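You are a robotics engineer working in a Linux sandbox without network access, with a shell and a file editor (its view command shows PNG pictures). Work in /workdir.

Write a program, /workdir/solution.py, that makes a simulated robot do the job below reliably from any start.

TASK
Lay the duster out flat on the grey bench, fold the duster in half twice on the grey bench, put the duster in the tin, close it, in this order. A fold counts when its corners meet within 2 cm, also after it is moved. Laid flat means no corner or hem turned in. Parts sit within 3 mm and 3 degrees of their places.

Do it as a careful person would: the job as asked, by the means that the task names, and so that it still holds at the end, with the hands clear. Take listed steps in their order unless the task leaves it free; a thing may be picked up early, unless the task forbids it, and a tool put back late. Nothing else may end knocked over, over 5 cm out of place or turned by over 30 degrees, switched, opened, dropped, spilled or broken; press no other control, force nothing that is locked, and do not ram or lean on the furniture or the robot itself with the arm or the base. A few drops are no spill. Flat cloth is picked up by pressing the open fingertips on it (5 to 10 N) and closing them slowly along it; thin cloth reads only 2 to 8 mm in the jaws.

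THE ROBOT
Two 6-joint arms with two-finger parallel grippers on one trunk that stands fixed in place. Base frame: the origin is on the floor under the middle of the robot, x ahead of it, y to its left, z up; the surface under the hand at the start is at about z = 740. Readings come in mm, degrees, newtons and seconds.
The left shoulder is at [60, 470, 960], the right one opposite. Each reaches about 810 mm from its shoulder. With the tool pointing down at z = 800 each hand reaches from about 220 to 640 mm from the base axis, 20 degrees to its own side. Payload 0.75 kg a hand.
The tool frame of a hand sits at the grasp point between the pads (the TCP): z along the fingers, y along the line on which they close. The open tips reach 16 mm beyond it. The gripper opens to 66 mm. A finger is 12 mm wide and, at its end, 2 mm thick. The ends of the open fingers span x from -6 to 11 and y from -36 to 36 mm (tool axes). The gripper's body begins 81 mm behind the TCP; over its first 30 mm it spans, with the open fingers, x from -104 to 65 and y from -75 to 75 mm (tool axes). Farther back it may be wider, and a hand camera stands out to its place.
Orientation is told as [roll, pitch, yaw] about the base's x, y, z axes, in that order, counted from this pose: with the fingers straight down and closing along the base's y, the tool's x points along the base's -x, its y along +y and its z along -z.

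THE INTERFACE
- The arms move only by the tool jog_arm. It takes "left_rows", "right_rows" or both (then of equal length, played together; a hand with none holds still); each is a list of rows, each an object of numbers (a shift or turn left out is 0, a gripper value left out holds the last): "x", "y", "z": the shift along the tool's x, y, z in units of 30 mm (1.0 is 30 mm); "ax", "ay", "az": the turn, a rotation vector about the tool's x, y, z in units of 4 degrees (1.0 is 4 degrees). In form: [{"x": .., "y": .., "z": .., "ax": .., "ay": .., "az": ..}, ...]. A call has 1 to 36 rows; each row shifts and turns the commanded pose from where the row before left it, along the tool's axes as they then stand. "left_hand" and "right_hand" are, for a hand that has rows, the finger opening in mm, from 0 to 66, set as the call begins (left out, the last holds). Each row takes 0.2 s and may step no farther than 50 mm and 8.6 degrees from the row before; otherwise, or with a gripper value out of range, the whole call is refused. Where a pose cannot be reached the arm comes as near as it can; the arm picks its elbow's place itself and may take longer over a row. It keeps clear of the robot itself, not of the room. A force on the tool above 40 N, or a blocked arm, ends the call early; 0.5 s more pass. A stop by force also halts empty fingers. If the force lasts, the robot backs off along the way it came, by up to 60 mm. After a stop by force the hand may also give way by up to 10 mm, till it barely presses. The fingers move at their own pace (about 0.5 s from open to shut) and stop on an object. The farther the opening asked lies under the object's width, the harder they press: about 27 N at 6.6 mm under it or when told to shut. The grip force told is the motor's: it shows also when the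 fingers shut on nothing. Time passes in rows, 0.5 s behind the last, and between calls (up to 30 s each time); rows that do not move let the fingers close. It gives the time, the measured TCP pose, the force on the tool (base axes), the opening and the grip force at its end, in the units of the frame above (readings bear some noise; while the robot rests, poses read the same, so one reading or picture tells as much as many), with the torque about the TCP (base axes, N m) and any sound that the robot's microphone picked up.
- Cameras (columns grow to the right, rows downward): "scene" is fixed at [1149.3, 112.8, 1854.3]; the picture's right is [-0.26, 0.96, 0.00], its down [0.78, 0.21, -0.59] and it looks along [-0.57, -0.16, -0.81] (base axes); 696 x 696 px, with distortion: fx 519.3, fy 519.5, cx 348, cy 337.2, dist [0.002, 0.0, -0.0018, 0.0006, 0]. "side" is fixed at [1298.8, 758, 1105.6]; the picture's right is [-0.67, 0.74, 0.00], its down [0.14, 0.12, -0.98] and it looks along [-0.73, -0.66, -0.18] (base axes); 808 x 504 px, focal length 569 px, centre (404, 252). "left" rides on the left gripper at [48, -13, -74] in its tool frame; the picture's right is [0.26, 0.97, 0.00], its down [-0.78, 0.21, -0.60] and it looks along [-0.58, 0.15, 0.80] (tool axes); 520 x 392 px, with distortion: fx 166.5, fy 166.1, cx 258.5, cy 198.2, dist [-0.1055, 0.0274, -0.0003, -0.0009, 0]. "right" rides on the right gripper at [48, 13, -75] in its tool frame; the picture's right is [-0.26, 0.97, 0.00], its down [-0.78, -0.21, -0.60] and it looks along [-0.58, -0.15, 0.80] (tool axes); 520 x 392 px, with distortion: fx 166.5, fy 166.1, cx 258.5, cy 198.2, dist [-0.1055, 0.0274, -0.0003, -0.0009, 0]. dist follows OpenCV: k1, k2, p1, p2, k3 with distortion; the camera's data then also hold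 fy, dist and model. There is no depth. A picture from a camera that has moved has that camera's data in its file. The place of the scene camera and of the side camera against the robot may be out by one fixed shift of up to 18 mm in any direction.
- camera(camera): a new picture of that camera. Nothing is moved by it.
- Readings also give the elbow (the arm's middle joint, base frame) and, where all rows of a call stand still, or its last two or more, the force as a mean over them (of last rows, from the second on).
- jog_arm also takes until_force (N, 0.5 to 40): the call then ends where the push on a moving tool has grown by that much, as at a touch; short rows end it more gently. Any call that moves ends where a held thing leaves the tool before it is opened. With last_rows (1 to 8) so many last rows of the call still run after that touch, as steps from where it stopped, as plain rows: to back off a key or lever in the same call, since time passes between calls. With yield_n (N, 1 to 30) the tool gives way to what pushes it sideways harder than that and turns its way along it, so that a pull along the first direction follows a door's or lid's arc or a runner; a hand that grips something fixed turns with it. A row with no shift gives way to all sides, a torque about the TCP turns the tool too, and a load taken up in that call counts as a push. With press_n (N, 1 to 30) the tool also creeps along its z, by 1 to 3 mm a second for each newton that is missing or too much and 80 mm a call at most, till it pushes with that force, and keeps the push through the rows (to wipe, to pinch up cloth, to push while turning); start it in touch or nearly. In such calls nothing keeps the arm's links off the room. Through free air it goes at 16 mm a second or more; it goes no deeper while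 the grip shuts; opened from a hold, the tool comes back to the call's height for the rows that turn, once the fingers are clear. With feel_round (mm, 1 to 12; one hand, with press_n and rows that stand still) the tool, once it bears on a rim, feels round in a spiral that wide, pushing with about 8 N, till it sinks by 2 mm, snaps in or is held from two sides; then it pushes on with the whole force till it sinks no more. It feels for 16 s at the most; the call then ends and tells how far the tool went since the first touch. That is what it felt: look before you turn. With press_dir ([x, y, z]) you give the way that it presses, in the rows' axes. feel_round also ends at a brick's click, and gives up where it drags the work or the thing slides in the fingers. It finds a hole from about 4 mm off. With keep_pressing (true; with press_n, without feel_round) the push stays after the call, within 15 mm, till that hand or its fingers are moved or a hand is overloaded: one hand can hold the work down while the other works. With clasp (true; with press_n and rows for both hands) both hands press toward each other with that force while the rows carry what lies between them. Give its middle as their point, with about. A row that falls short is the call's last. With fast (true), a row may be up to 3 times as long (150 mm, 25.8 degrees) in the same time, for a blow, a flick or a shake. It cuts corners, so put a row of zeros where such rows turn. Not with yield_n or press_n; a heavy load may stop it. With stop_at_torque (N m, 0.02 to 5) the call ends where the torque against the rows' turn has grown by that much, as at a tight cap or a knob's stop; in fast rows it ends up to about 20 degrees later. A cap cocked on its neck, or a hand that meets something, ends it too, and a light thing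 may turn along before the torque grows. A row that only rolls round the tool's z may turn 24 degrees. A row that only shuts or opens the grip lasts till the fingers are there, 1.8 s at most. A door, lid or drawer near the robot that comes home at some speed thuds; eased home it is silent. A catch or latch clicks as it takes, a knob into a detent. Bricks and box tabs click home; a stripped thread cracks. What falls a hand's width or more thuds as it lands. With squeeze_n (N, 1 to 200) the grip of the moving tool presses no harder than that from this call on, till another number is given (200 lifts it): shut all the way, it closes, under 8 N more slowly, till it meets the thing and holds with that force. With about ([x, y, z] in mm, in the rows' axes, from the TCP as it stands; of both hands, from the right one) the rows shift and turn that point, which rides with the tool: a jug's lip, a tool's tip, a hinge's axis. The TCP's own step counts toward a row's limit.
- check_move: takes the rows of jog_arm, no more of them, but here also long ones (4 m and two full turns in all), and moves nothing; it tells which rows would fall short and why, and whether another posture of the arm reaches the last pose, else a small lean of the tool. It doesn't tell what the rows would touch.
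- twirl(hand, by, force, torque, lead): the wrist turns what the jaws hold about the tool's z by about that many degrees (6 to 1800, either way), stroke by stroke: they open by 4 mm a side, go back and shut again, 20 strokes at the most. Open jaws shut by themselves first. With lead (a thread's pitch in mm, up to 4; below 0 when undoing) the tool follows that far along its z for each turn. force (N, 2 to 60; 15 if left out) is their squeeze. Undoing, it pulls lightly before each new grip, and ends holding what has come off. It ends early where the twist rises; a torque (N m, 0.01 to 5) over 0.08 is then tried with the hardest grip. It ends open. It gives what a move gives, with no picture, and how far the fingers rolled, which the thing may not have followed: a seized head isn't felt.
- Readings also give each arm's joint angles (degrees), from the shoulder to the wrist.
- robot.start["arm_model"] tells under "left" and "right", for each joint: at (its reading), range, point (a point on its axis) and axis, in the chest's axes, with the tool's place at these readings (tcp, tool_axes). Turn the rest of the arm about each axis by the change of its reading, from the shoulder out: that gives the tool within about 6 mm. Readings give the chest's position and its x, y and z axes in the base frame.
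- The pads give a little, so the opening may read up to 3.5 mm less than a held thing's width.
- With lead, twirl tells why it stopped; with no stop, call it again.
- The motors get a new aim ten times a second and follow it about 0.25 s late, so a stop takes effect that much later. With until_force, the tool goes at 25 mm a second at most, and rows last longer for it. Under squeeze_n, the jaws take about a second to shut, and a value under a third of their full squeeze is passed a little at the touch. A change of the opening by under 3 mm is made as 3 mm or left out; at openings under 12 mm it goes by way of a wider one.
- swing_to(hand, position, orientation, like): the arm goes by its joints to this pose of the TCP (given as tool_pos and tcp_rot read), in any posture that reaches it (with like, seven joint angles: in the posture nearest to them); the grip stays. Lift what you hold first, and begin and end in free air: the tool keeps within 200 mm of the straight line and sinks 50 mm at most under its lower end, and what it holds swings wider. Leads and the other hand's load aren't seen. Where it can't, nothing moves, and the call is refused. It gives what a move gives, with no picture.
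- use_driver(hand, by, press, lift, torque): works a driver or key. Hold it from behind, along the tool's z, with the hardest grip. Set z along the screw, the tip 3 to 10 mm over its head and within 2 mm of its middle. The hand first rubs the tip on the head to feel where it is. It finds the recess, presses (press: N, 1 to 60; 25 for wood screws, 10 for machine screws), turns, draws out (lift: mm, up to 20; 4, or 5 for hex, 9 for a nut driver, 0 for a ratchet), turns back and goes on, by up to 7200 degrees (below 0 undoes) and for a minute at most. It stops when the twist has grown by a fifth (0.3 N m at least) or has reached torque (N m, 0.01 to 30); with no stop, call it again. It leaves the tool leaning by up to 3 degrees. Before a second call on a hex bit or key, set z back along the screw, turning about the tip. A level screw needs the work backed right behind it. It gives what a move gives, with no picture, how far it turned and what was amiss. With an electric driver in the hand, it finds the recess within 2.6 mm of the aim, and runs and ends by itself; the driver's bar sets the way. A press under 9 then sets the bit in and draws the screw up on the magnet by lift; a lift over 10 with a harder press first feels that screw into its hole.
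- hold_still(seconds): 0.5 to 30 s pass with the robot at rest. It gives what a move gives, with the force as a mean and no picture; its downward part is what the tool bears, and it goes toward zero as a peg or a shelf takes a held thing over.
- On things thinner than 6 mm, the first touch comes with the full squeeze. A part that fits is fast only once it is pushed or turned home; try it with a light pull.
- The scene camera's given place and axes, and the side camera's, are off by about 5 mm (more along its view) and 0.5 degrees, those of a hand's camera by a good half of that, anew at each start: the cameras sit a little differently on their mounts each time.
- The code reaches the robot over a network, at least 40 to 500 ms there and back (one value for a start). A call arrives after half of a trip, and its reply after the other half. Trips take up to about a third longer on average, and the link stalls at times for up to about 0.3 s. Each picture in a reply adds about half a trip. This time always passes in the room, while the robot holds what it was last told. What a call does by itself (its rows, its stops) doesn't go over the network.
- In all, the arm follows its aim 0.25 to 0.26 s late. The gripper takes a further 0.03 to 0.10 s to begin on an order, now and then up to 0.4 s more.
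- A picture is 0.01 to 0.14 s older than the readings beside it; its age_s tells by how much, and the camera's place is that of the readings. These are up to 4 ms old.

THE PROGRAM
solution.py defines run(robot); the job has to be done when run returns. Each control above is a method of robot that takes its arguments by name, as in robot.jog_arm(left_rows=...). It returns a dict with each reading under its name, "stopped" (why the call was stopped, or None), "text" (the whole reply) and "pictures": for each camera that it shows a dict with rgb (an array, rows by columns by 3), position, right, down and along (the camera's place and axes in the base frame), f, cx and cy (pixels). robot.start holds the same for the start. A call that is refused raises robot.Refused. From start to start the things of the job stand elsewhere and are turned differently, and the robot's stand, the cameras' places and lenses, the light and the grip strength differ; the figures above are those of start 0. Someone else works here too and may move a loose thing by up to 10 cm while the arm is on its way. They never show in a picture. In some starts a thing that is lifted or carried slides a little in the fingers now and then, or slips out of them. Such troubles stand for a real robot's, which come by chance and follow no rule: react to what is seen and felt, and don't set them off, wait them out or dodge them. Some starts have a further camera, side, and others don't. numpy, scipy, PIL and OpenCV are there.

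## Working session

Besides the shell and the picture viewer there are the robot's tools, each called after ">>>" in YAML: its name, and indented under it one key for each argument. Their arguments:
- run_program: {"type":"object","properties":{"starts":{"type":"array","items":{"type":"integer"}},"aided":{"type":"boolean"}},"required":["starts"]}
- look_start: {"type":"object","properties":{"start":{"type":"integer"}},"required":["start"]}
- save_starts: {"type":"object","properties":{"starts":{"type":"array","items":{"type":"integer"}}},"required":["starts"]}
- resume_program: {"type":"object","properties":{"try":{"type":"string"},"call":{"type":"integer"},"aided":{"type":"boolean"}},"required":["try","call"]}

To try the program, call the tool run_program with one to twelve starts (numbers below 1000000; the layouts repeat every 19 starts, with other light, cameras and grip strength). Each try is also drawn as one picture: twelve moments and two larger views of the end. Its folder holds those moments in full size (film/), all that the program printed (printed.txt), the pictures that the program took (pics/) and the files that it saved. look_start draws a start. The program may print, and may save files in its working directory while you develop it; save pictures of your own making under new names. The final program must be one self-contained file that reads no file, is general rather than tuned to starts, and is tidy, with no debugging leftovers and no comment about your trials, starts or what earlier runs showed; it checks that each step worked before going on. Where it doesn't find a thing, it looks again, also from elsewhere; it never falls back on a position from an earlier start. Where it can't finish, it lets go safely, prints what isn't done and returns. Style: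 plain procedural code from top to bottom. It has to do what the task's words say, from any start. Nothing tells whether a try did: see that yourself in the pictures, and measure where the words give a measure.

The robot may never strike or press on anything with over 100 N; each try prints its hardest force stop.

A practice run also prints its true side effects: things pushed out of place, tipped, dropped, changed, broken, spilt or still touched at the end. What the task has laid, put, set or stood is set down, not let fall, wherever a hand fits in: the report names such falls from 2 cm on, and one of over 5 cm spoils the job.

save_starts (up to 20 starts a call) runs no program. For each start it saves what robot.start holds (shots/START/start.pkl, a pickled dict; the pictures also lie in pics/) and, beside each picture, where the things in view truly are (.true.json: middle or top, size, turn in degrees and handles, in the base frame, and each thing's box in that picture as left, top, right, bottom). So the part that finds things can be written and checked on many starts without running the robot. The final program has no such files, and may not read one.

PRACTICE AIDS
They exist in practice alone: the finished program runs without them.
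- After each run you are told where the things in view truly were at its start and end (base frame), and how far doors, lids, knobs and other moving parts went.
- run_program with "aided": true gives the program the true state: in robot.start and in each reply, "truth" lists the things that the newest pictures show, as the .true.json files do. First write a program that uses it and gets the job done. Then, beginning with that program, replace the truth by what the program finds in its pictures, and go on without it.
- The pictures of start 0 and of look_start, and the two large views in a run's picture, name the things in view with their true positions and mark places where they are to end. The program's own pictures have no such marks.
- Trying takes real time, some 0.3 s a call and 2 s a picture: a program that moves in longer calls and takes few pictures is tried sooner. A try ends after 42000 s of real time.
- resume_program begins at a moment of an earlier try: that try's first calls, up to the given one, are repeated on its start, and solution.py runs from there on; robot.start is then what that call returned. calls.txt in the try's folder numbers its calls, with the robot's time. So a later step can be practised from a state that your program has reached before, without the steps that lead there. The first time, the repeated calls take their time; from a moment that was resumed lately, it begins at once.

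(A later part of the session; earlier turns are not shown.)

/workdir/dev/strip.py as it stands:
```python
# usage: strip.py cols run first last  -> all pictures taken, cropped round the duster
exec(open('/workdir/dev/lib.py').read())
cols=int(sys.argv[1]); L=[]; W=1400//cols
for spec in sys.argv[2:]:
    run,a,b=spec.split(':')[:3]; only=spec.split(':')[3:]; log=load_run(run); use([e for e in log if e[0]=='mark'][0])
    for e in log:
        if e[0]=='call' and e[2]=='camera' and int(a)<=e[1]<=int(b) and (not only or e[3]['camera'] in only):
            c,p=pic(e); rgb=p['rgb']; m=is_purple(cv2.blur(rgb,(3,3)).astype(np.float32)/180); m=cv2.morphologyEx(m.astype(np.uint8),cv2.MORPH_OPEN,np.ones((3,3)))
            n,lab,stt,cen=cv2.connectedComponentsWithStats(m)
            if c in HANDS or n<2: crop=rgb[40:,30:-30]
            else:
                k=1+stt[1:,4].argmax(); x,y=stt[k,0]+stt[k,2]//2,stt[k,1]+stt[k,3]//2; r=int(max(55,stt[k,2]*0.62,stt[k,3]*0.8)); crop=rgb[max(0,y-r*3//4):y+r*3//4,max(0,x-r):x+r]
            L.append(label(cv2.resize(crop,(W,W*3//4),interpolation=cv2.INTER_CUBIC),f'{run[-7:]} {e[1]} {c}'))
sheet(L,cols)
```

```bash
cd /workdir; python3 dev/f3.py 048 039 037| cut -c1-230 | grep -v '^ FLAT.*[0-9]$'
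```

```text
== 048_start31
   119 see [121 246] s12 [6 10 236 241 246 251] d2.2 b:2.6/1(24,203-242)
   139 see [117 231] s21 [16 23 209 223 232 246]
   151 see [121 243] s4 [14 19 213 226 232 245] d1.2 b:2.6/8(17,212-242) d:2.6/7(15,165-192) n:3.0/26(7,151-160) n:3.0/3(6,153-162) uneven [2.8 -2.7] [164.7 153.1]
   203 see [122 127] s6 [1 3 13 13 14 14] packet [122.7 130.3] 0.95 taken 2.6 [2 3 12 13 13 14]
   233 see [120 124] s5 [1 2 10 11 11 12] packet [126.5 120.9] 0.96
== 048_start32
 FLAT@114 pinch [1.6, 0.0]
   144 see [223 238] s13 [205 238 238 239 323 327]
   181 see [119 243] s10 [3 7 242 243 246 247] d2.0 b:1.9/2(8,236-246)
   201 see [123 230] s10 [1 8 239 239 247 247]
   212 see [120 245] s2 [2 9 240 241 249 250] d2.1 b:1.9/1(15,232-249)
   236 see [122 234] s9 [3 15 235 238 250 252]
   247 see [119 243] s6 [3 13 233 235 245 248] d5.6 d1.3 b:1.9/1(15,231-248)
   280 see [120 237] s8 [3 15 234 237 249 252]
   292 see [119 246] s7 [4 15 233 237 247 251] d7.2 d-0.6 d1.5 b:1.9/1(14,234-250)
   334 see [120 237] s11 [3 14 235 238 249 252]
== 048_start33
   312 see [125 246] s8 [2 9 242 244 245 247] d6.7 d5.4 d3.0 b:3.1/4(4,233-236) d:3.1/4(3,183-185) n:3.7/33(2,158-159) n:3.9/13(2,160-161) uneven [-0.3 8.3] [160. 167.9]
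   381 see [120 118] s5 [1 2 2 4 5 5] packet [122.2 122.8] 0.98 taken 2.8 [2 3 3 5 6 7]
   411 see [120 124] s4 [2 3 3 6 7 8] packet [124. 125.3] 0.96
== 048_start34
   310 see [122 240] s13 [3 8 242 243 245 246] d4.2 d1.4 b:1.8/2(5,241-242)
   339 see [123 230] s9 [1 5 244 244 245 245]
   350 see [120 244] s5 [2 7 244 245 245 246] d1.9 b:1.8/2(6,241-243)
   370 see [123 231] s10 [3 6 244 244 246 246]
   380 see [119 244] s5 [2 6 242 242 244 244] d2.0 b:2.5/15(7,234-238) d:2.5/15(7,181-184) n:3.8/33(6,159-161) n:4.0/8(6,162-163) uneven [-1.2 10.9] [161. 166.4]
   429 see [125 120] s13 [4 6 8 10 11 12] packet [124.4 124.6] 0.96 taken 2.9 [6 9 10 13 15 15]
   457 see [121 121] s7 [4 5 7 9 9 9] packet [123.7 123.9] 0.95
== 048_start35
   219 see [121 244] s6 [3 4 244 245 247 248] d5.0 d3.0 b:3.1/4(2,233-235) d:3.1/4(3,179-181) n:3.9/32(1,157-159) n:4.3/10(1,160-162) uneven [-0. -14.5] [167.5 158.9]
   276 see [121 117] s7 [2 3 3 4 5 6] packet [124.3 123. ] 0.97 taken 3.1 [1 3 3 5 5 6]
   305 see [122 123] s6 [4 4 4 5 5 6] packet [124.2 125.2] 0.96
== 048_start36
== 048_start37
   275 see [121 243] s11 [1 8 240 241 247 248] d2.3 b:2.4/17(8,228-236) d:2.4/17(8,158-165) n:4.1/32(22,137-159) n:3.7/6(43,104-159) uneven [4.8 64.1] [134.1 205.1]
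   316 see [154 164] s43 [19 40 107 126 143 161]
   328 see [152 186] s42 [18 39 106 123 141 159]
   334 see [152 186] s42 [18 39 106 123 141 159]
== 048_start38
   158 see [120 241] s5 [1 3 244 245 247 248] d1.2 b:2.3/11(3,234-239) d:2.3/11(4,187-193) n:2.3/22(4,181-185) n:2.3/1(4,184-189)
   200 see [120 187] s14 [4 4 184 187 188 191]
   212 see [121 224] s23 [4 4 192 194 195 198]
   218 see [121 224] s23 [4 4 192 194 195 198]
   229 see [121 230] s24 [4 5 203 207 208 211] d9.8 d1.6 b:2.0/22(4,210-214) d:2.0/22(4,159-163) n:3.5/22(4,154-159) n:12.5/21(8,157-164) uneven [19.4 -5.1] [149.8 190.4]
   286 see [129 168] s19 [2 8 157 157 164 164]
   297 see [121 225] s20 [2 8 199 201 207 209]
   307 see [122 225] s20 [2 8 199 201 207 209]
   435 see [126 242] s9 [7 11 246 247 247 248] d12.0 d7.5 d1.7 b:2.0/22(6,234-237) d:2.0/22(5,183-187) n:3.8/22(6,158-162) n:4.3/11(6,163-167) uneven [24.3 16.5] [159. 159.5]
   500 see [120 165] s7 [2 6 163 164 166 167]
   511 see [121 226] s18 [3 5 201 203 203 205]
   517 see [121 226] s18 [3 5 201 203 203 205]
   529 see [120 237] s14 [4 6 221 224 224 227] d7.9 d2.0 b:2.6/12(6,225-229) d:2.6/11(6,172-176) n:4.9/22(7,162-167) n:4.6/11(7,163-168) uneven [-3.4 7. ] [161. 161.6]
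   585 see [121 126] s8 [4 4 5 10 13 13] packet [125.1 125.9] 0.96 taken 3.2 [3 4 4 10 12 13]
   614 see [124 122] s4 [4 4 4 5 9 9] packet [123.8 126.1] 0.97
== 048_start39
   416 see [119 245] s14 [9 9 235 243 243 251] d3.6 b:2.6/0(8,237-250)
   435 see [121 237] s15 [7 8 238 244 245 251]
   447 see [119 246] s8 [6 7 236 241 242 247] d3.2 d0.3 b:2.6/0(7,238-249)
   478 see [124 233] s13 [7 7 239 245 245 250]
   490 see [119 246] s6 [7 7 236 241 242 246] d4.2 FORCE b:1.9/0(6,241-250) pinch [1.9, 0.0]
   513 see [121 238] s12 [5 6 241 245 247 251]
   525 see [118 246] s7 [6 7 237 241 242 246] d1.2 FORCE b:1.6/33(7,235-245) d:2.9/0(6,236-247) n:0.0/26(11,235-253) n:2.2/2(12,223-233)
   574 see [126 224] s16 [4 11 231 235 242 246]
== 048_start40
   130 see [133 244] s8 [4 9 242 244 245 247] d11.0 d5.4 d2.0 b:2.3/21(8,227-234) d:2.3/22(7,190-196) n:4.1/21(7,155-159) n:4.6/9(6,161-165) uneven [2.4 -2.5] [162.4 162.8]
   192 see [121 118] s7 [1 9 10 24 29 31] packet [125.1 124.1] 0.96 taken 3.2 [2 10 10 24 29 31]
   222 see [122 123] s4 [4 5 6 6 7 10] packet [127.7 125. ] 0.95
== 048_start41
   460 see [140 244] s7 [3 14 241 244 247 250] d10.5
== 048_start42
   372 see [121 245] s5 [3 11 243 246 247 250] d4.1 d4.2 d2.5 b:3.0/3(11,237-241) d:2.0/26(9,202-205) n:4.3/26(9,189-194) n:4.3/10(10,166-168) uneven [-3.7 8.7] [155.9 162.6]
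   439 see [121 121] s9 [2 9 10 12 12 16] packet [124.6 125.3] 0.96 taken 3.0 [2 10 10 15 15 18]
   469 see [121 125] s3 [5 8 10 14 14 14] packet [123.6 126.7] 0.96
== 039_start19
   276 see [119 244] s10 [4 18 244 244 247 247]
   298 see [121 167] s17 [2 20 161 163 163 165]
   309 see [120 234] s18 [2 20 216 217 217 218]
   331 see [126 163] s14 [2 16 155 156 156 157]
   342 see [129 210] s31 [2 19 151 151 153 153]
   348 see [129 211] s32 [2 19 151 151 153 153]
== 039_start20
   325 see [120 242] s4 [2 4 246 246 249 249]
   341 see [125 218] s15 [3 7 237 240 240 243]
   352 see [120 244] s5 [2 5 244 246 246 248]
   367 see [122 219] s11 [2 6 236 238 240 242]
== 039_start21
   264 see [127 243] s9 [11 12 245 246 247 248] uneven [4.8 -3. ] [160.6 161.4]
   293 see [122 125] s6 [2 3 5 5 8 10] packet [125.7 129.4] 0.94 taken 2.5 [2 4 6 7 9 11]
   321 see [121 124] s3 [1 3 4 4 5 6] packet [124.6 125.9] 0.96
== 039_start22
   236 see [122 244] s11 [5 5 241 242 246 247]
   254 see [118 234] s9 [4 13 232 235 245 248]
   266 see [118 243] s6 [4 11 235 238 246 249]
   294 see [121 230] s20 [17 21 225 229 246 249]
   305 see [118 244] s5 [10 20 226 230 246 250] pinch [0.0]
   337 see [122 235] s21 [17 19 231 241 248 257]
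== 039_start23
== 039_start24
   464 see [119 242] s6 [3 3 242 245 245 248] uneven [-2.9 -6.7] [160.3 153.6]
== 039_start25
   122 see [119 242] s8 [3 8 241 244 244 247] uneven [-7.3 54.6] [150.8 245.9]
   143 see [119 168] s13 [2 5 174 175 175 176]
   154 see [119 236] s15 [1 6 223 224 224 225] uneven [3.9 4.2] [165.5 158.9]
   182 see [119 127] s11 [5 6 8 9 14 16] packet [127.5 132. ] 0.90 taken 2.5 [5 6 8 9 14 15]
   210 see [122 126] s4 [7 7 10 10 16 17] packet [128.1 125.3] 0.95
== 039_start26
   366 see [125 245] s6 [3 5 244 246 246 248]
   392 see [123 220] s16 [2 5 237 238 242 242]
   404 see [120 244] s4 [3 3 245 246 247 248] uneven [-15.7 -16.7] [160.5 168.3]
   425 see [121 169] s17 [2 6 166 167 170 171]
   437 see [121 232] s17 [2 13 198 199 210 211]
   457 see [121 223] s13 [3 12 223 223 234 235]
== 039_start27
   245 see [124 245] s11 [3 5 244 246 247 249] uneven [0.1 -5.5] [148.1 169.7]
   275 see [117 133] s17 [4 5 6 45 49 51] packet [142. 126.5] 0.84
   281 see [118 133] s17 [4 5 6 45 49 51]
== 039_start28
   301 see [120 246] s4 [4 6 242 246 248 252]
   318 see [120 234] s14 [5 16 230 233 246 249]
   330 see [120 248] s8 [4 13 234 237 247 250]
   347 see [122 230] s13 [8 13 227 234 240 247]
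   359 see [118 243] s10 [7 14 224 231 238 245]
   378 see [122 231] s12 [3 11 232 235 243 246]
== 039_start29
   250 see [122 242] s7 [5 9 244 245 246 247] uneven [1.8 -1.5] [162.1 151.8]
   282 see [127 111] s23 [7 8 14 16 20 22] packet [132.4 134. ] 0.81
   288 see [127 111] s22 [7 8 14 16 20 22]
== 039_start30
   195 see [130 244] s5 [8 9 244 246 248 250] uneven [3. 7.5] [162.7 160.4]
   223 see [118 111] s8 [5 6 6 14 16 19] packet [121.2 118.2] 0.90 taken 2.7 [3 5 5 14 18 19]
   251 see [118 121] s14 [4 7 8 16 22 23] packet [124.8 120. ] 0.94
== /037_start0
   201 see [123 238] s4 [5 5 243 243 246 246]
   229 see [118 116] s9 [1 2 2 10 11 12] taken 2.4 [1 4 5 10 11 13]
   254 see [143 120] s5 [4 4 5 7 8 11]
   260 see [120 120] s4 [4 4 5 7 8 11]
== /037_start1

== /037_start3

== /037_start4

== /037_start5

== /037_start6
 FLAT@96 pinch [1.7, 0.0]
   128 see [124 251] s16 [26 49 221 247 248 272]
   134 see [124 250] s17 [26 49 221 247 248 272]
 FLAT@256 pinch [1.8, 0.0] pinch [0.0]
   295 see [213 238] s20 [196 226 246 248 322 327]
   342 see [116 243] s7 [1 5 245 246 249 250]
   373 see [118 126] s7 [2 5 5 5 9 9]
== /037_start8
   181 see [115 238] s6 [2 3 245 246 247 248]
   211 see [150 128] s29 [28 40 56 61 78 83]
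   217 see [149 128] s29 [28 40 56 61 78 83]
== /037_start9
   387 see [116 240] s4 [4 8 240 242 244 246]
== 037_start12

== 037_start13
   130 see [115 238] s10 [4 10 242 244 246 248]
   159 see [120 111] s7 [2 4 4 9 9 12] taken 2.8 [4 6 7 9 10 13]
   184 see [120 145] s16 [3 4 4 6 7 10]
   190 see [105 127] s6 [3 4 4 6 7 10]
== 037_start15
   312 see [116 239] s10 [3 9 240 240 245 245]
== 037_start16
   134 see [121 238] s13 [5 11 238 243 246 251]
   170 see [118 127] s9 [3 6 6 6 12 12] taken 2.7 [3 6 7 7 12 13]
   194 see [121 148] s12 [5 5 6 9 9 13]
   200 see [57 121] s11 [5 5 6 9 9 13]
   365 see [127 242] s15 [1 4 239 239 242 242]
```

```bash
cd /workdir; f=$(ls -d runs/037_* | head -1)/solution.py; sed -n '1240,1256p;1316,1395p' $f | cut -c1-200; f=runs/020_start13/solution.py; python3 - <<'E'
s=open('/workdir/runs/020_start13/solution.py').read(); i=s.rfind('def body'); print(s[i:i+1200])
E
grep -n "def pull_apart" -A28 src/f_flatten.py
```

```text
    raise Trouble("the duster will not lie flat")


# ---------------------------------------------------------------- folding

HALF = DUSTER / 2
LAY = ((-135, 135, 0.4), (-130, 125, 0.5), (-110, 100, 0.6), (-70, 78, 0.8), (-20, 32, 1.0), (0, 11, 1.0))
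LEAVE = ((-14, 23, 1.0), (30, 27, 1.0), (32, 90, 0.7))          # advance, height and share of the hand's tilt
FOLD_TILT, PACKET_TILT, SCOOP_TILT = 30.0, 40.0, 58.0


def lay_poses(pose, way, tilt, steps):
    """The poses with which a hand lays a hanging fold down toward the heading way; pose is upright, where it ends."""
    return [tilted((above(pose[0][:2] + advance * toward(way), height), pose[1]), way, share * tilt)
            for advance, height, share in steps]


def under_edge(xy, height, into, tilt, yaw):
    """The pose of the open hand, tilted to point toward the heading into, whose lower fingertip is at xy."""
    axes = tilted((None, grip_axes(yaw)), into + 180.0, tilt)[1]
    return above(xy, height) + (OPEN / 2 + 1) * axes[:, 1] * np.sign(axes[2, 1]), axes


def packet_place():
    """Where the left hand can lay the second fold so that the right can take it up: (x, y, heading from fold to hems)."""
    nearest = max(300.0, bench_limits()[0][0] + 72)
    for dx, y, into in itertools.product((0.0, -20.0, 20.0), (135.0, 150.0, 115.0, 175.0), (100.0, 90.0, 110.0, 80.0)):
        place = np.array([nearest + dx, y])
        laying = lay_poses((above(place, 0.0), grip_axes(into - 90)), into + 180, PACKET_TILT, LAY + LEAVE)
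        taking = [under_edge(place + depth * toward(into), 0.0, into, SCOOP_TILT, into - 90) for depth in (-65.0, 20.0)]
        if all(has_room("left", pose) for pose in laying) and all(has_room("right", pose) for pose in taking):
            return np.r_[place, into]
    raise Trouble("there is no room for the second fold")


def grip_ridge(strip):
    """Pinches the strip on its crease, which moves both layers, and lifts and draws it till a ridge stands right across
    its middle. The jaws then slide along the ridge, so that it cannot topple, and shut on it. Tells whether they hold it."""
    hand, inward = "left", toward(strip[2])
    move({hand: (above(strip[:2] - 30 * inward, 120.0), grip_axes(strip[2]))}, 40.0, {hand: OPEN})
    strip = see_box(look(hand), strip)
    if strip is None:
        return False
    mark("ridge")
    for inset in (2.0, 5.0, 8.0):
        pose = above(strip[:2] - (strip[3] / 2 - inset) * inward, 0.0), grip_axes(strip[2])
        if pinch({hand: pose}, 9.0, 1, within=2.5):
            break
    else:
        return False
    path = [shifted(pose, np.r_[advance * inward, height]) for advance, height in ((-12, 42), (-30, 52), (-40, 26), (22, 18))]
    move({hand: path[:-1]}, 10.0)
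    still([hand], 2, {hand: 36.0})
    glance("side")
    move({hand: path[-1]}, 12.0)
    settle({hand: path[-1]})
    glance("left")
    still([hand], 3, {hand: 0.0})
    glance("left")
    note("gripped", S.arm[hand].gap, *tell_corners("side"))
    return holds(hand)


def straighten_strip():
    """Draws the two ends of the crease apart. Gives the strip or None."""
    tips = tips_of(see_duster()[0])
    ends = tips[np.argsort(tips[:, 0])[:2]] + [7.0, 0.0]
    middle = np.array([max(ends[:, 0].mean(), 325.0), ends[:, 1].mean()])
    pull_apart(ends, middle + np.outer([1.0, -1.0], (HALF + 3) * unit(ends[0] - ends[1])), 20.0)
    return see_strip()


def is_packet(outline, longest):
    """Whether the outline is that of the duster folded twice: a full square of about half its side."""
    sides = cv2.minAreaRect(outline.astype(np.float32))[1]
    return 100 < min(sides) and max(sides) < longest and cv2.contourArea(outline.astype(np.float32)) > 0.82 * np.prod(sides)


def see_packet(into):
    """The rectangle of the duster folded twice, or None where it does not lie so."""
    outline = see_duster()[0]
    return box_round(outline, into)[0] if is_packet(outline, 136.0) else None


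def fold_again(strip):
    """Takes the strip by a ridge across its middle and lays it down doubled. Gives the packet or None."""
    hand, end = "left", packet_place()
    for _ in range(4):
        if grip_ridge(strip):
            mark("fold2")
            path = lay_poses((above(end, 0.0), grip_axes(end[2] - 90)), end[2] + 180, PACKET_TILT, LAY + LEAVE)
            return see_packet(end[2]) if lay_down({hand: [raised(hand, 120.0)] + path}) else None
        let_go([hand])
        strip = straighten_strip()
        if strip is None:
            break
    return None
def body(robot):
    resumed(robot); box = box_of(see_duster()[0]); h = 'left'
    move({h: (above(box[:2] + [-20, 0], 110), grip_axes(box[2], 0))}, 40.0, {h: OPEN})
    box = see_box(h, np.r_[box[:4], DUSTER]); say(box); u = toward(box[2]); S.x = box; mark('seen')
    pose = above(box[:2] + u * OFF, 0), grip_axes(box[2], 0)
    pinch({h: pose}, FORCE, 1); glance('side', h); corners('got'); mark('got')
    move({h: shifted(pose, 45 * UP)}, 10.0); glance('side', h); corners('45'); mark('45')
    move({h: shifted(pose, 80 * UP)}, 10.0); glance('side', h); corners('80')
OFF, FORCE = -58., 9.

152:def pull_apart(tips, goals, inset, slant):
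153-    """Strokes a fingertip down on each of two opposite corners, slanting from within, and slides the corners to their goals.
154-    Tells whether the hands have room for it."""
155-    choices, shifts, ways_up = [], {}, {}
156-    for hand, i in zip(HANDS, np.argsort(-tips[:, 1])):
157-        inward = unit(tips[1 - i] - tips[i])
158-        shifts[hand], ways_up[hand] = np.r_[goals[i] - tips[i], 0.0], np.r_[slant * inward, 1.0]
159-        choices.append(touch_choices(hand, tips[i] + inset * inward + [np.zeros(2), 35 * slant * inward, goals[i] - tips[i]]))
160-    pairs = [(a + b, left[0], right[0]) for (a, left), (b, right) in itertools.product(*choices) if min(map(hand_gap, left, right)) > 16]
161-    if not pairs:
162-        return False
163-    poses = dict(zip(HANDS, min(pairs, key=lambda pair: pair[0])[1:]))
164-    move({hand: shifted(pose, 35 * ways_up[hand] + 25 * UP) for hand, pose in poses.items()}, 40.0, {hand: 0.0 for hand in HANDS})
165-    touch_down(poses, 4.0, ways_up=ways_up)
166-    glance(*HANDS)
167-    move({hand: shifted(aim_of(hand), shifts[hand]) for hand in HANDS}, 6.0, touching=True, **pressing(HANDS, 4.0))
168-    move({hand: raised(hand, 60.0) for hand in HANDS}, 15.0)
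169-    return True
170-
171-
172-def pull_diagonal(outline, turn_number):
173-    """Draws two opposite corners of the duster out to those of a square. Tells whether the hands could reach any."""
174-    tips = np.array([sharpened(outline, tip) for tip in tips_of(outline)])
175-    square = square_through(tips)
176-    square += np.clip([np.clip(square[0], 375.0, 440.0) - square[0], free_middle(0.0) - square[1], -wrap(square[2], 90.0)],
177-                      [-45.0, -15.0, -10.0], [45.0, 15.0, 10.0])
178-    goals = square_corners(square, DUSTER / 2)
179-    first = int(np.prod(tips[0] - tips[2]) > 0) ^ turn_number % 2
180-    note("smooth", norm(tips[0] - tips[2]), norm(tips[1] - tips[3]))
```

```bash
cd /workdir; cat dev/shots.py; python3 dev/shots.py 7 drawn,slid,nipped 054_start78 054_start92 054_start73 054_start107
```

```text
# usage: shots.py cols tags run[:k,k] ...
import sys,pickle,subprocess
cols,tags=sys.argv[1],sys.argv[2].split(','); specs=[]
for a in sys.argv[3:]:
    run,*ks=a.split(':'); log=pickle.load(open(f'/workdir/runs/{run}/log.pkl','rb')); k=-1
    for e in log:
        if e[0]=='note' and e[2][0]=='depth': last=e[1]
        if e[0]=='note' and e[2][0]=='shot':
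            if e[2][1]=='bitten': k+=1
            if not ks or str(k) in ks[0].split(','):
                if e[2][1]=='bitten' and 'depth' in tags: specs.append(f'{run}:{last}:{last}')
                if e[2][1] in tags: specs.append(f'{run}:{e[1]-1}:{e[1]}')
subprocess.run(['python3','/workdir/dev/strip.py',cols]+specs)
```

View /workdir/pics/m.png

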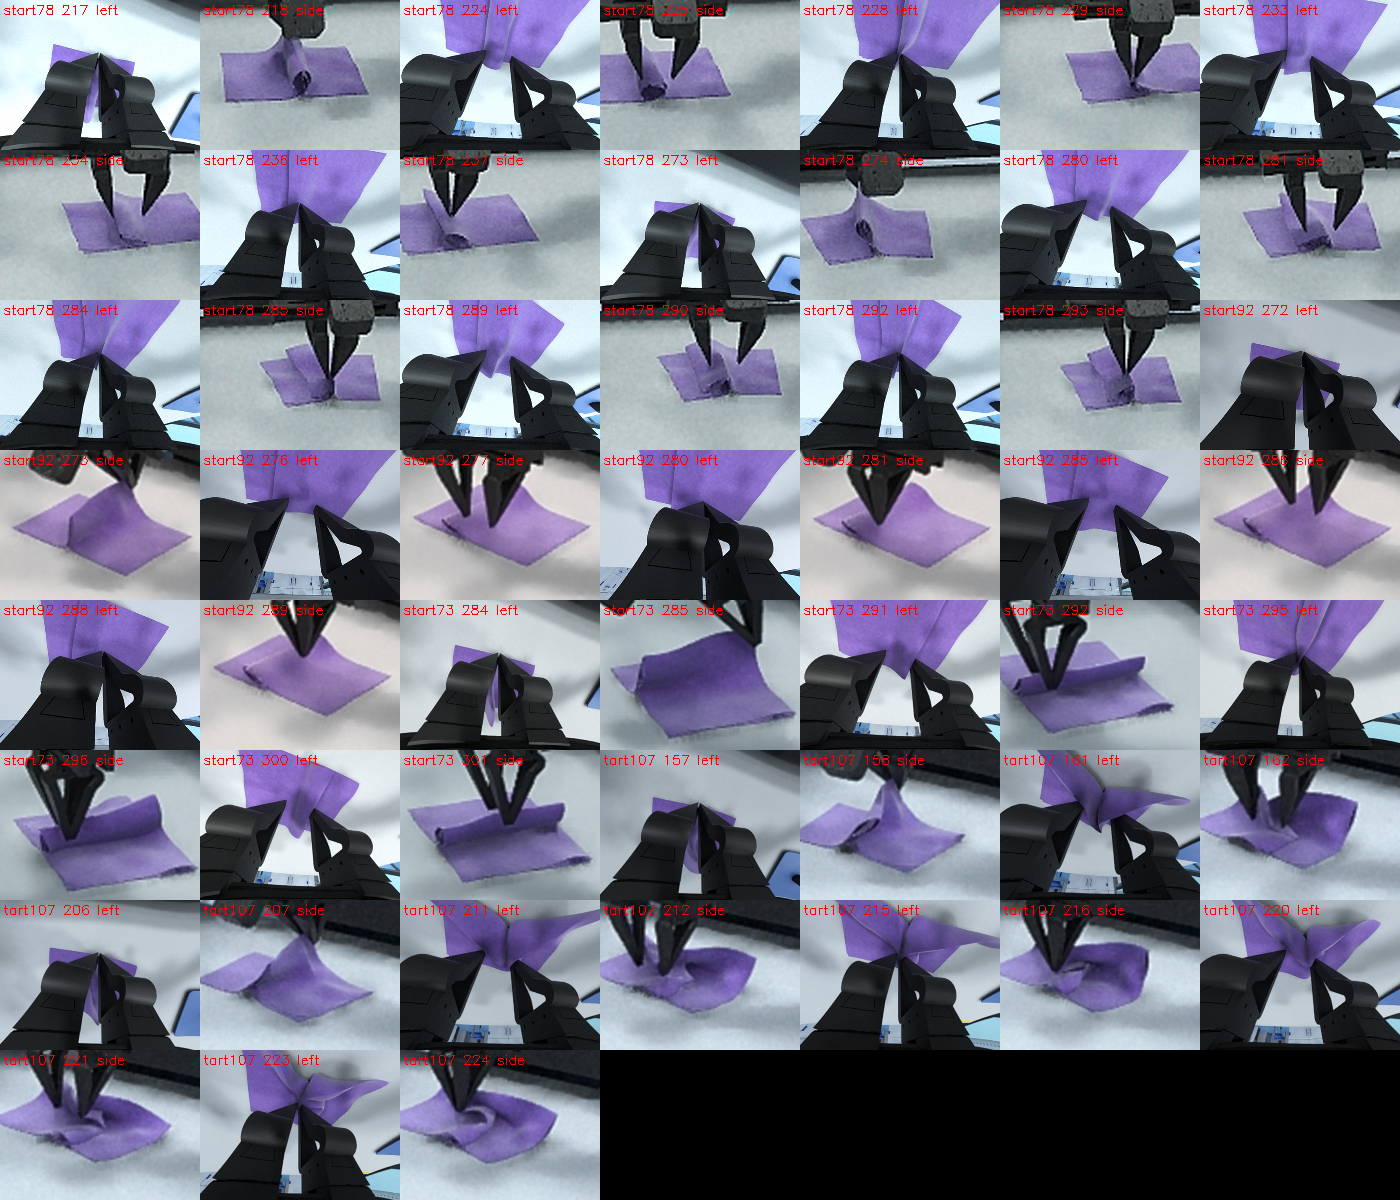

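```bash
cd /workdir; wc -l src/*.py; cat src/g_fold.py
```

```text
  269 src/a_geometry.py
  209 src/b_things.py
  192 src/c_motion.py
  169 src/d_cloth.py
  190 src/e_grips.py
  275 src/f_flatten.py
  334 src/g_fold.py
  148 src/h_lid.py
   42 src/i_main.py
 1828 total


# ---------------------------------------------------------------- folding

HALF = DUSTER / 2
FIRST_LAY = ((-135, 135, 0.4), (-135, 114, 0.5), (-55, 82, 0.8), (-22, 44, 1.0), (0, 11, 1.0))
SECOND_LAY = ((-175, 135, 0.4), (-175, 118, 0.5), (-78, 88, 0.7), (-48, 66, 0.85), (-20, 32, 1.0), (0, 11, 1.0))
LEAVE = ((-14, 23, 1.0), (30, 27, 1.0), (32, 90, 0.7))          # advance, height and share of the hand's tilt
FOLD_TILT, CREASE_TILT, PACKET_TILT, SCOOP_TILT = 30.0, 25.0, 40.0, 58.0
RIDGE = ((-12, 46), (-30, 58), (-40, 28), (64, 16), (22, 18))   # advance and height, from the pinch on the crease
DEPTHS = (-1.0, 0.5, -2.0, 0.0)         # how far within the crease it is pinched, attempt by attempt
AFRESH = ((-40, 65, 1.0), (-70, 110, 1.0), (-95, 110, 1.0), (-95, 85, 1.0), (-55, 62, 1.0), (-22, 36, 1.0), (0, 16, 1.0),
          (0, 22, 1.0), (45, 23, 1.0), (50, 90, 0.8))


def lay_poses(pose, way, tilt, steps):
    """The poses with which a hand lays a hanging fold down toward the heading way; pose is upright, where it ends."""
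    return [tilted((above(pose[0][:2] + advance * toward(way), height), pose[1]), way, share * tilt)
            for advance, height, share in steps]


def lay_down(paths, quick):
    """Carries the folded edge through the paths' poses and leaves it by the last three. Tells whether it was held all the way."""
    trail_down({hand: path[:-3] for hand, path in paths.items()}, quick)
    held = all(map(holds, paths))
    glance("side", quiet=True)
    move({hand: path[-3] for hand, path in paths.items()}, 7.0, {hand: 44.0 for hand in paths})
    move({hand: path[-2:] for hand, path in paths.items()}, 12.0)
    return held


def first_fold_path(pose, start, end):
    """From a pinch on the duster's middle line: up, round to where the lay begins, down and away."""
    turning = [shifted(carried(pose, start, start + share * (end - [-135.0, 0.0, 0.0] - start)), height * UP)
               for share, height in ((0.0, 55.0), (0.2, 115.0), (0.6, 135.0))]
    turning[2] = tilted(turning[2], end[2], 0.3 * FOLD_TILT)
    return turning + lay_poses(carried(pose, start, end), end[2], FOLD_TILT, FIRST_LAY + LEAVE)


def first_fold_holds(box):
    """Poses for both hands at the ends of the duster's middle line, with where the line is and where it is to go."""
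    start = np.r_[box[:2], box[2] + 180.0]
    for y in (40.0, 10.0, -20.0):
        end, choices = np.array([352.0, free_middle(y), 180.0]), {}
        for hand in HANDS:
            place = box[:2] + SIDE[hand] * (HALF - 11) * toward(box[2] + 90)
            poses = [(cost, (above(place, 0.0), grip_axes(yaw, lean))) for cost, yaw, lean in pinch_choices(hand, place, box[2])]
            choices[hand] = [(cost, pose) for cost, pose in poses
                             if all(has_room(hand, step) for step in first_fold_path(pose, start, end))]
        pairs = [(a + b, left, right) for a, left in choices["left"] for b, right in choices["right"] if hand_gap(left, right) > 16]
        if pairs:
            return dict(zip(HANDS, min(pairs, key=lambda pair: pair[0])[1:])), start, end
    return None


def see_strip():
    """The rectangle of the duster folded once, or None where it does not lie so."""
    strip, stray = box_round(see_duster()[0])
    return strip if is_sized(strip, HALF + 5, DUSTER - 8, 16.0) and stray < 28.0 else None


def fold_once(box):
    """Lifts the flat duster by its middle line, so that it hangs double, and lays it down. Gives the strip or None."""
    poses, start, end = first_fold_holds(box)
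    move({hand: shifted(poses[hand], 110 * UP) for hand in HANDS}, 40.0, {hand: OPEN for hand in HANDS})
    for hand in HANDS:
        found = see_box(look(hand), box)
        if found is None:
            return None
        poses[hand] = carried(poses[hand], box, found)
    mark("fold1")
    if not pinch(poses, 9.0, 1, 6.0):
        let_go(HANDS)
        return None
    mark("pinched")
    glance("side")
    held = lay_down({hand: [within_reach(hand, pose) for pose in first_fold_path(poses[hand], start, end)] for hand in HANDS}, 2)
    return see_strip() if held else None


def under_edge(xy, height, into, tilt, yaw):
    """The pose of the open hand, tilted to point toward the heading into, whose lower fingertip is at xy."""
    axes = tilted((None, grip_axes(yaw)), into + 180.0, tilt)[1]
    return above(xy, height) + (OPEN / 2 + 1) * axes[:, 1] * np.sign(axes[2, 1]), axes


def packet_place():
    """Where the left hand can lay the second fold so that the right can take it up: (x, y, heading from fold to hems)."""
    nearest = max(300.0, bench_limits()[0][0] + 72)
    for dx, y, into in itertools.product((0.0, -20.0, 20.0), (135.0, 150.0, 115.0, 175.0), (100.0, 90.0, 110.0, 80.0)):
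        place = np.array([nearest + dx, y])
        laying = lay_poses((above(place, 0.0), grip_axes(into - 90)), into + 180, PACKET_TILT, SECOND_LAY + LEAVE)
        taking = [under_edge(place + depth * toward(into), 0.0, into, SCOOP_TILT, into - 90) for depth in (-65.0, 20.0)]
        if all(has_room("left", pose) for pose in laying) and all(has_room("right", pose) for pose in taking):
            return np.r_[place, into]
    raise Trouble("there is no room for the second fold")


def outline_at_hand(view, height):
    """The duster's outline, where nothing hides it, as seen from the hand's fingertips: (ahead, to the left)."""
    middle, ahead = (view.tcp + view.tool @ TIP)[:2], unit(-view.tool[:2, 0])
    outline, light = footprint(view, middle - 160, middle + 160, height)
    return np.zeros((0, 2)) if outline is None else (outline[light > 0.45] - middle) @ np.array([ahead, across(ahead)]).T


def ridge_stands(view):
    """Whether the strip's two ends, seen from its hem, are drawn in alike on either side of the jaws."""
    local = outline_at_hand(view, 3.0)
    ends = [[local[(abs(local[:, 0] - ahead) < 12) & (side * local[:, 1] > 45), 1] for ahead in (-50.0, -20.0, 0.0)] for side in (1, -1)]
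    if min(len(points) for end in ends for points in end) < 6:
        return False
    left, right = np.array([[np.median(points) for points in end] for end in ends])
    note("uneven", left + right, left - right)
    return abs(left + right).max() < 25 and (left - right).max() < 195


def depth_on_crease(view):
    """How far within the crease the fingertips stand, or None where it does not show."""
    local = outline_at_hand(view, 1.5)
    edge = local[(abs(local[:, 0]) < 16) & (abs(local[:, 1]) < 50), 0]
    return -float(np.median(edge)) if len(edge) > 20 else None


def pinch_crease(strip, depth):
    """Pinches the strip lightly in the middle of its crease. Both layers move together only if the fingertips straddle
    its very edge; they land from within, in case it stands up. Gives the pose of the pinch, or None."""
    hand = "left"
    move({hand: (above(strip[:2] - 30 * toward(strip[2]), 120.0), grip_axes(strip[2]))}, 40.0, {hand: OPEN})
    strip = see_box(look(hand), strip)
    if strip is None or not is_sized(strip, HALF - 5, DUSTER - 8, 14.0):
        return None
    mark("ridge")
    inward = np.r_[toward(strip[2]), 0.0]
    pose = above(strip, 0.0) - (strip[3] / 2 - depth) * inward, grip_axes(strip[2])
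    aim = tilted(shifted(pose, 2.0 * UP), strip[2], CREASE_TILT)
    for _ in range(4):
        touch_down({hand: aim}, 8.0, {hand: SPAN}, 5.0, {hand: 0.3 * inward + UP})
        level([hand], 8.0)
        still([hand], 3, **pressing([hand], 4.0))
        found = depth_on_crease(look(hand))
        note("depth", found)
        if found is None or abs(found - depth) < 2.5:
            break
        aim = shifted(aim, 0.8 * (depth - found) * inward)
        move({hand: raised(hand, 25.0)}, 15.0)
    else:
        return None
    gather([hand], 4.0, HOLDS)
    shot("bitten")
    note("pinch", [S.arm[hand].gap, S.arm[hand].squeeze])
    return pose if holds(hand) else None


def grip_ridge(strip, depth):
    """Lifts and draws the strip by its crease till a ridge stands right across its middle. The jaws then slide along
    the ridge, so that it cannot topple, crease its far end and shut on its middle. Tells whether they hold it."""
    hand, pose = "left", pinch_crease(strip, depth)
    if pose is None:
        return False
    inward = unit(-pose[1][:2, 0])
    path = [shifted(pose, np.r_[advance * inward, height]) for advance, height in RIDGE]
    move({hand: [(place, aim_of(hand)[1]) for place, _ in path[:-2]]}, 10.0)
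    shot("drawn")
    for station, hold in zip(path[-2:], (0.0, GENTLE)):
        still([hand], 2, {hand: 36.0})
        move({hand: station}, 12.0)
        settle({hand: station})
        shot("slid")
        if station is path[-2] and not ridge_stands(look(hand)):
            return False
        still([hand], 3, {hand: hold})
        shot("nipped")
    return holds(hand)


def straighten_strip():
    """Draws the two ends of the crease apart. Gives the strip or None."""
    tips = tips_of(see_duster()[0])
    ends = tips[np.argsort(tips[:, 0])[:2]] + [7.0, 0.0]
    middle = np.array([max(ends[:, 0].mean(), 325.0), ends[:, 1].mean()])
    goals = middle + np.outer([1.0, -1.0], (HALF + 3) * unit(ends[0] - ends[1]))
    return see_strip() if pull_apart(ends, goals, 18.0, 0.2) else None


def look_down(hand, xy, yaw):
    """A picture from the hand's camera, taken from straight over xy."""
    pose = within_reach(hand, (above(xy + 22 * toward(yaw), 160.0), grip_axes(yaw)))
    move({hand: [raised(hand, max(0.0, BENCH_Z + 100 - aim_of(hand)[0][2])), pose]}, 35.0, {hand: OPEN})
    return look(hand)


def is_packet(outline):
    """Whether the outline, seen from above, is that of the duster folded twice: a full square of half its side."""
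    sides = cv2.minAreaRect(outline.astype(np.float32))[1]
    note("packet", np.array(sides), f"{area_of(outline) / np.prod(sides):.2f}")
    return 116 < min(sides) and max(sides) < 134 and area_of(outline) > 0.91 * np.prod(sides)


def see_packet(into):
    """The rectangle of the folded duster, or None where it is far from a packet, and whether it lies as it should."""
    middle = see_duster()[0].mean(0)
    outline = footprint(look_down("left", middle, into - 90), middle - 200, middle + 200, 3.0)[0]
    packet = None if outline is None else box_round(outline, into)[0]
    return (packet, is_packet(outline)) if packet is not None and is_sized(packet, HALF, HALF, 26.0) else (None, False)


def fold_again(strip):
    """Takes the strip by a ridge across its middle and lays it down doubled. Gives the packet or None."""
    hand, end = "left", packet_place()
    for attempt, depth in enumerate(DEPTHS):
        strip = straighten_strip() if attempt else strip
        if strip is None:
            break
        if grip_ridge(strip, depth):
            mark("fold2")
            path = lay_poses((above(end, 0.0), grip_axes(end[2] - 90)), end[2] + 180, PACKET_TILT, SECOND_LAY + LEAVE)
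            return see_packet(end[2])[0] if lay_down({hand: [raised(hand, 120.0)] + path}, 0) else None
        let_go([hand])
    return None


# ---------------------------------------------------------------- into the tin

OVER_RIM = ((-50, 160, 0.3), (-140, 155, 0.5), (-140, 128, 0.7), (-90, 112, 0.8), (-45, 75, 1.0), (-15, 45, 1.0),
            (0, 28, 1.0), (0, 30, 1.0), (22, 48, 1.0), (25, 110, 0.8))
TIN_TILT = 35.0


def pin_pose(packet):
    """A pose in which the left hand's fingertips hold the packet down and leave room for the right hand."""
    into = packet[2]
    scoop = under_edge(packet[:2] - (packet[3] / 2 - 30) * toward(into), 0.0, into, SCOOP_TILT, into - 90)
    for tilt, way, yaw in itertools.product((18.0, 10.0, 0.0), (0.0, -40.0, -70.0), (-90.0, -120.0, -60.0)):
        pose = tilted((above(packet[:2] + 30 * toward(into), 0.0), grip_axes(into + yaw)), into + way, tilt)
        if hand_gap(pose, scoop) > 0 and all(has_room("left", shifted(pose, rise * UP)) for rise in (-10.0, 70.0)):
            return pose
    raise OutOfReach("the left hand cannot pin the packet")


def scoop(packet):
    """The left hand pins the packet while the right slides a finger under its folded edge and shuts.
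    Tells whether the right hand holds it."""
    into, inward, pin = packet[2], toward(packet[2]), pin_pose(packet)
    edge = packet[:2] - packet[3] / 2 * inward
    move({"left": shifted(pin, 70 * UP), "right": within_reach("right", under_edge(edge - 40 * inward, 70.0, into, 45.0, into - 90))},
         40.0, {"left": 0.0, "right": OPEN})
    packet = see_box(look("right"), packet)
    if packet is None:
        return False
    edge = packet[:2] - packet[3] / 2 * toward(packet[2])
    touch_down({"left": pin}, 4.0)
    still(["left"], 2, keep_pressing=True, **pressing(["left"], 4.0))
    touch_down({"right": under_edge(edge - 15 * inward, 0.0, packet[2], SCOOP_TILT, packet[2] - 90)}, 2.0)
    move({"right": shifted(aim_of("right"), np.r_[45 * inward, 0.0])}, 5.0, touching=True, **pressing(["right"], 2.0))
    still(["right"], 3, {"right": 0.0})
    note("taken", S.arm["right"].gap, *tell_corners("side"))
    move({"left": [raised("left", 70.0), parked("left")]}, 30.0, {"left": 0.0})
    if not holds("right"):
        still(["right"], 3, {"right": OPEN})
        move({"right": shifted(aim_of("right"), np.r_[-45 * inward, 25.0])}, 10.0)
    return holds("right")


def take_packet(packet):
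    """Scoops the packet up, looking again where that fails. Gives the upright pose at the grip, or None."""
    for _ in range(3):
        if scoop(packet):
            return above(aim_of("right")[0], 0.0), grip_axes(packet[2] - 90)
        packet = see_packet(packet[2])[0]
        if packet is None:
            break
    return None


def afresh_path(grip, into):
    """The right hand's poses for laying the packet down again, as little nearer to itself as its reach demands."""
    for nearer in (0.0, 15.0, 30.0, 45.0, 60.0):
        path = lay_poses(shifted(grip, np.r_[-nearer * toward(into), 0.0]), into + 180, SCOOP_TILT, AFRESH)
        if all(joints_for("right", pose, 3.0) is not None for pose in path):
            break
    return [within_reach("right", pose) for pose in path]


def lay_afresh(packet):
    """Lets the packet hang by its fold and trails it down again, which frees a corner that is tucked in out of sight.
    Gives the packet once it lies as it should, or None."""
    for _ in range(2):
        grip = take_packet(packet)
        mark("afresh")
        if grip is None or not lay_down({"right": afresh_path(grip, packet[2])}, 0):
            break
        packet, square = see_packet(packet[2])
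        if packet is None or square:
            return packet
    return None


def tin_path():
    """The right hand's poses for trailing the packet over the tin's rim and leaving it inside."""
    tin = S.things["tin"]
    for into in sorted(tin[2] + 90.0 * np.arange(4), key=lambda into: abs(wrap(into - 105.0))):
        path = lay_poses((above(tin[:2] - 22 * toward(into), 0.0), grip_axes(into - 90)), into + 180, TIN_TILT, OVER_RIM)
        if all(has_room("right", pose, ()) for pose in path):
            return path
    raise Trouble("the right hand cannot reach into the tin")


def lies_in_tin():
    """Looks into the tin from above. Tells whether the packet, which the walls mirror dimly, lies on its floor, still square."""
    view = look_down("right", S.things["tin"][:2], heading(-aim_of("right")[1][:, 0]))
    S.things["tin"] = tin = fit_thing("tin", S.things["tin"], view, loose=True)[0]
    outline = footprint(view, tin[:2] - 200, tin[:2] + 200, TIN_FLOOR + 4, dimmest=0.62)[0]
    if outline is None:
        return False
    witness(outline)
    return is_packet(outline) and outside_square(tin, TIN_INSIDE + 5, outline).max() == 0


def put_in_tin(packet):
    """Carries the folded duster into the tin. Tells whether it lies there as it should."""
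    locate("tin")
    grip = take_packet(packet)
    if grip is None:
        return False
    move({"right": within_reach("right", lay_poses(grip, packet[2] + 180, TIN_TILT, [(70, 140, 1.0)])[0])}, 14.0)
    mark("carry")
    for _ in range(4):
        move({"right": tin_path()[0]}, 18.0)
        if see_closely("right", "tin") is not None:
            break
        move({"right": parked("right")}, 18.0)
        locate("tin")
    mark("over")
    return holds("right") and lay_down({"right": tin_path()[1:]}, 0) and lies_in_tin()
```

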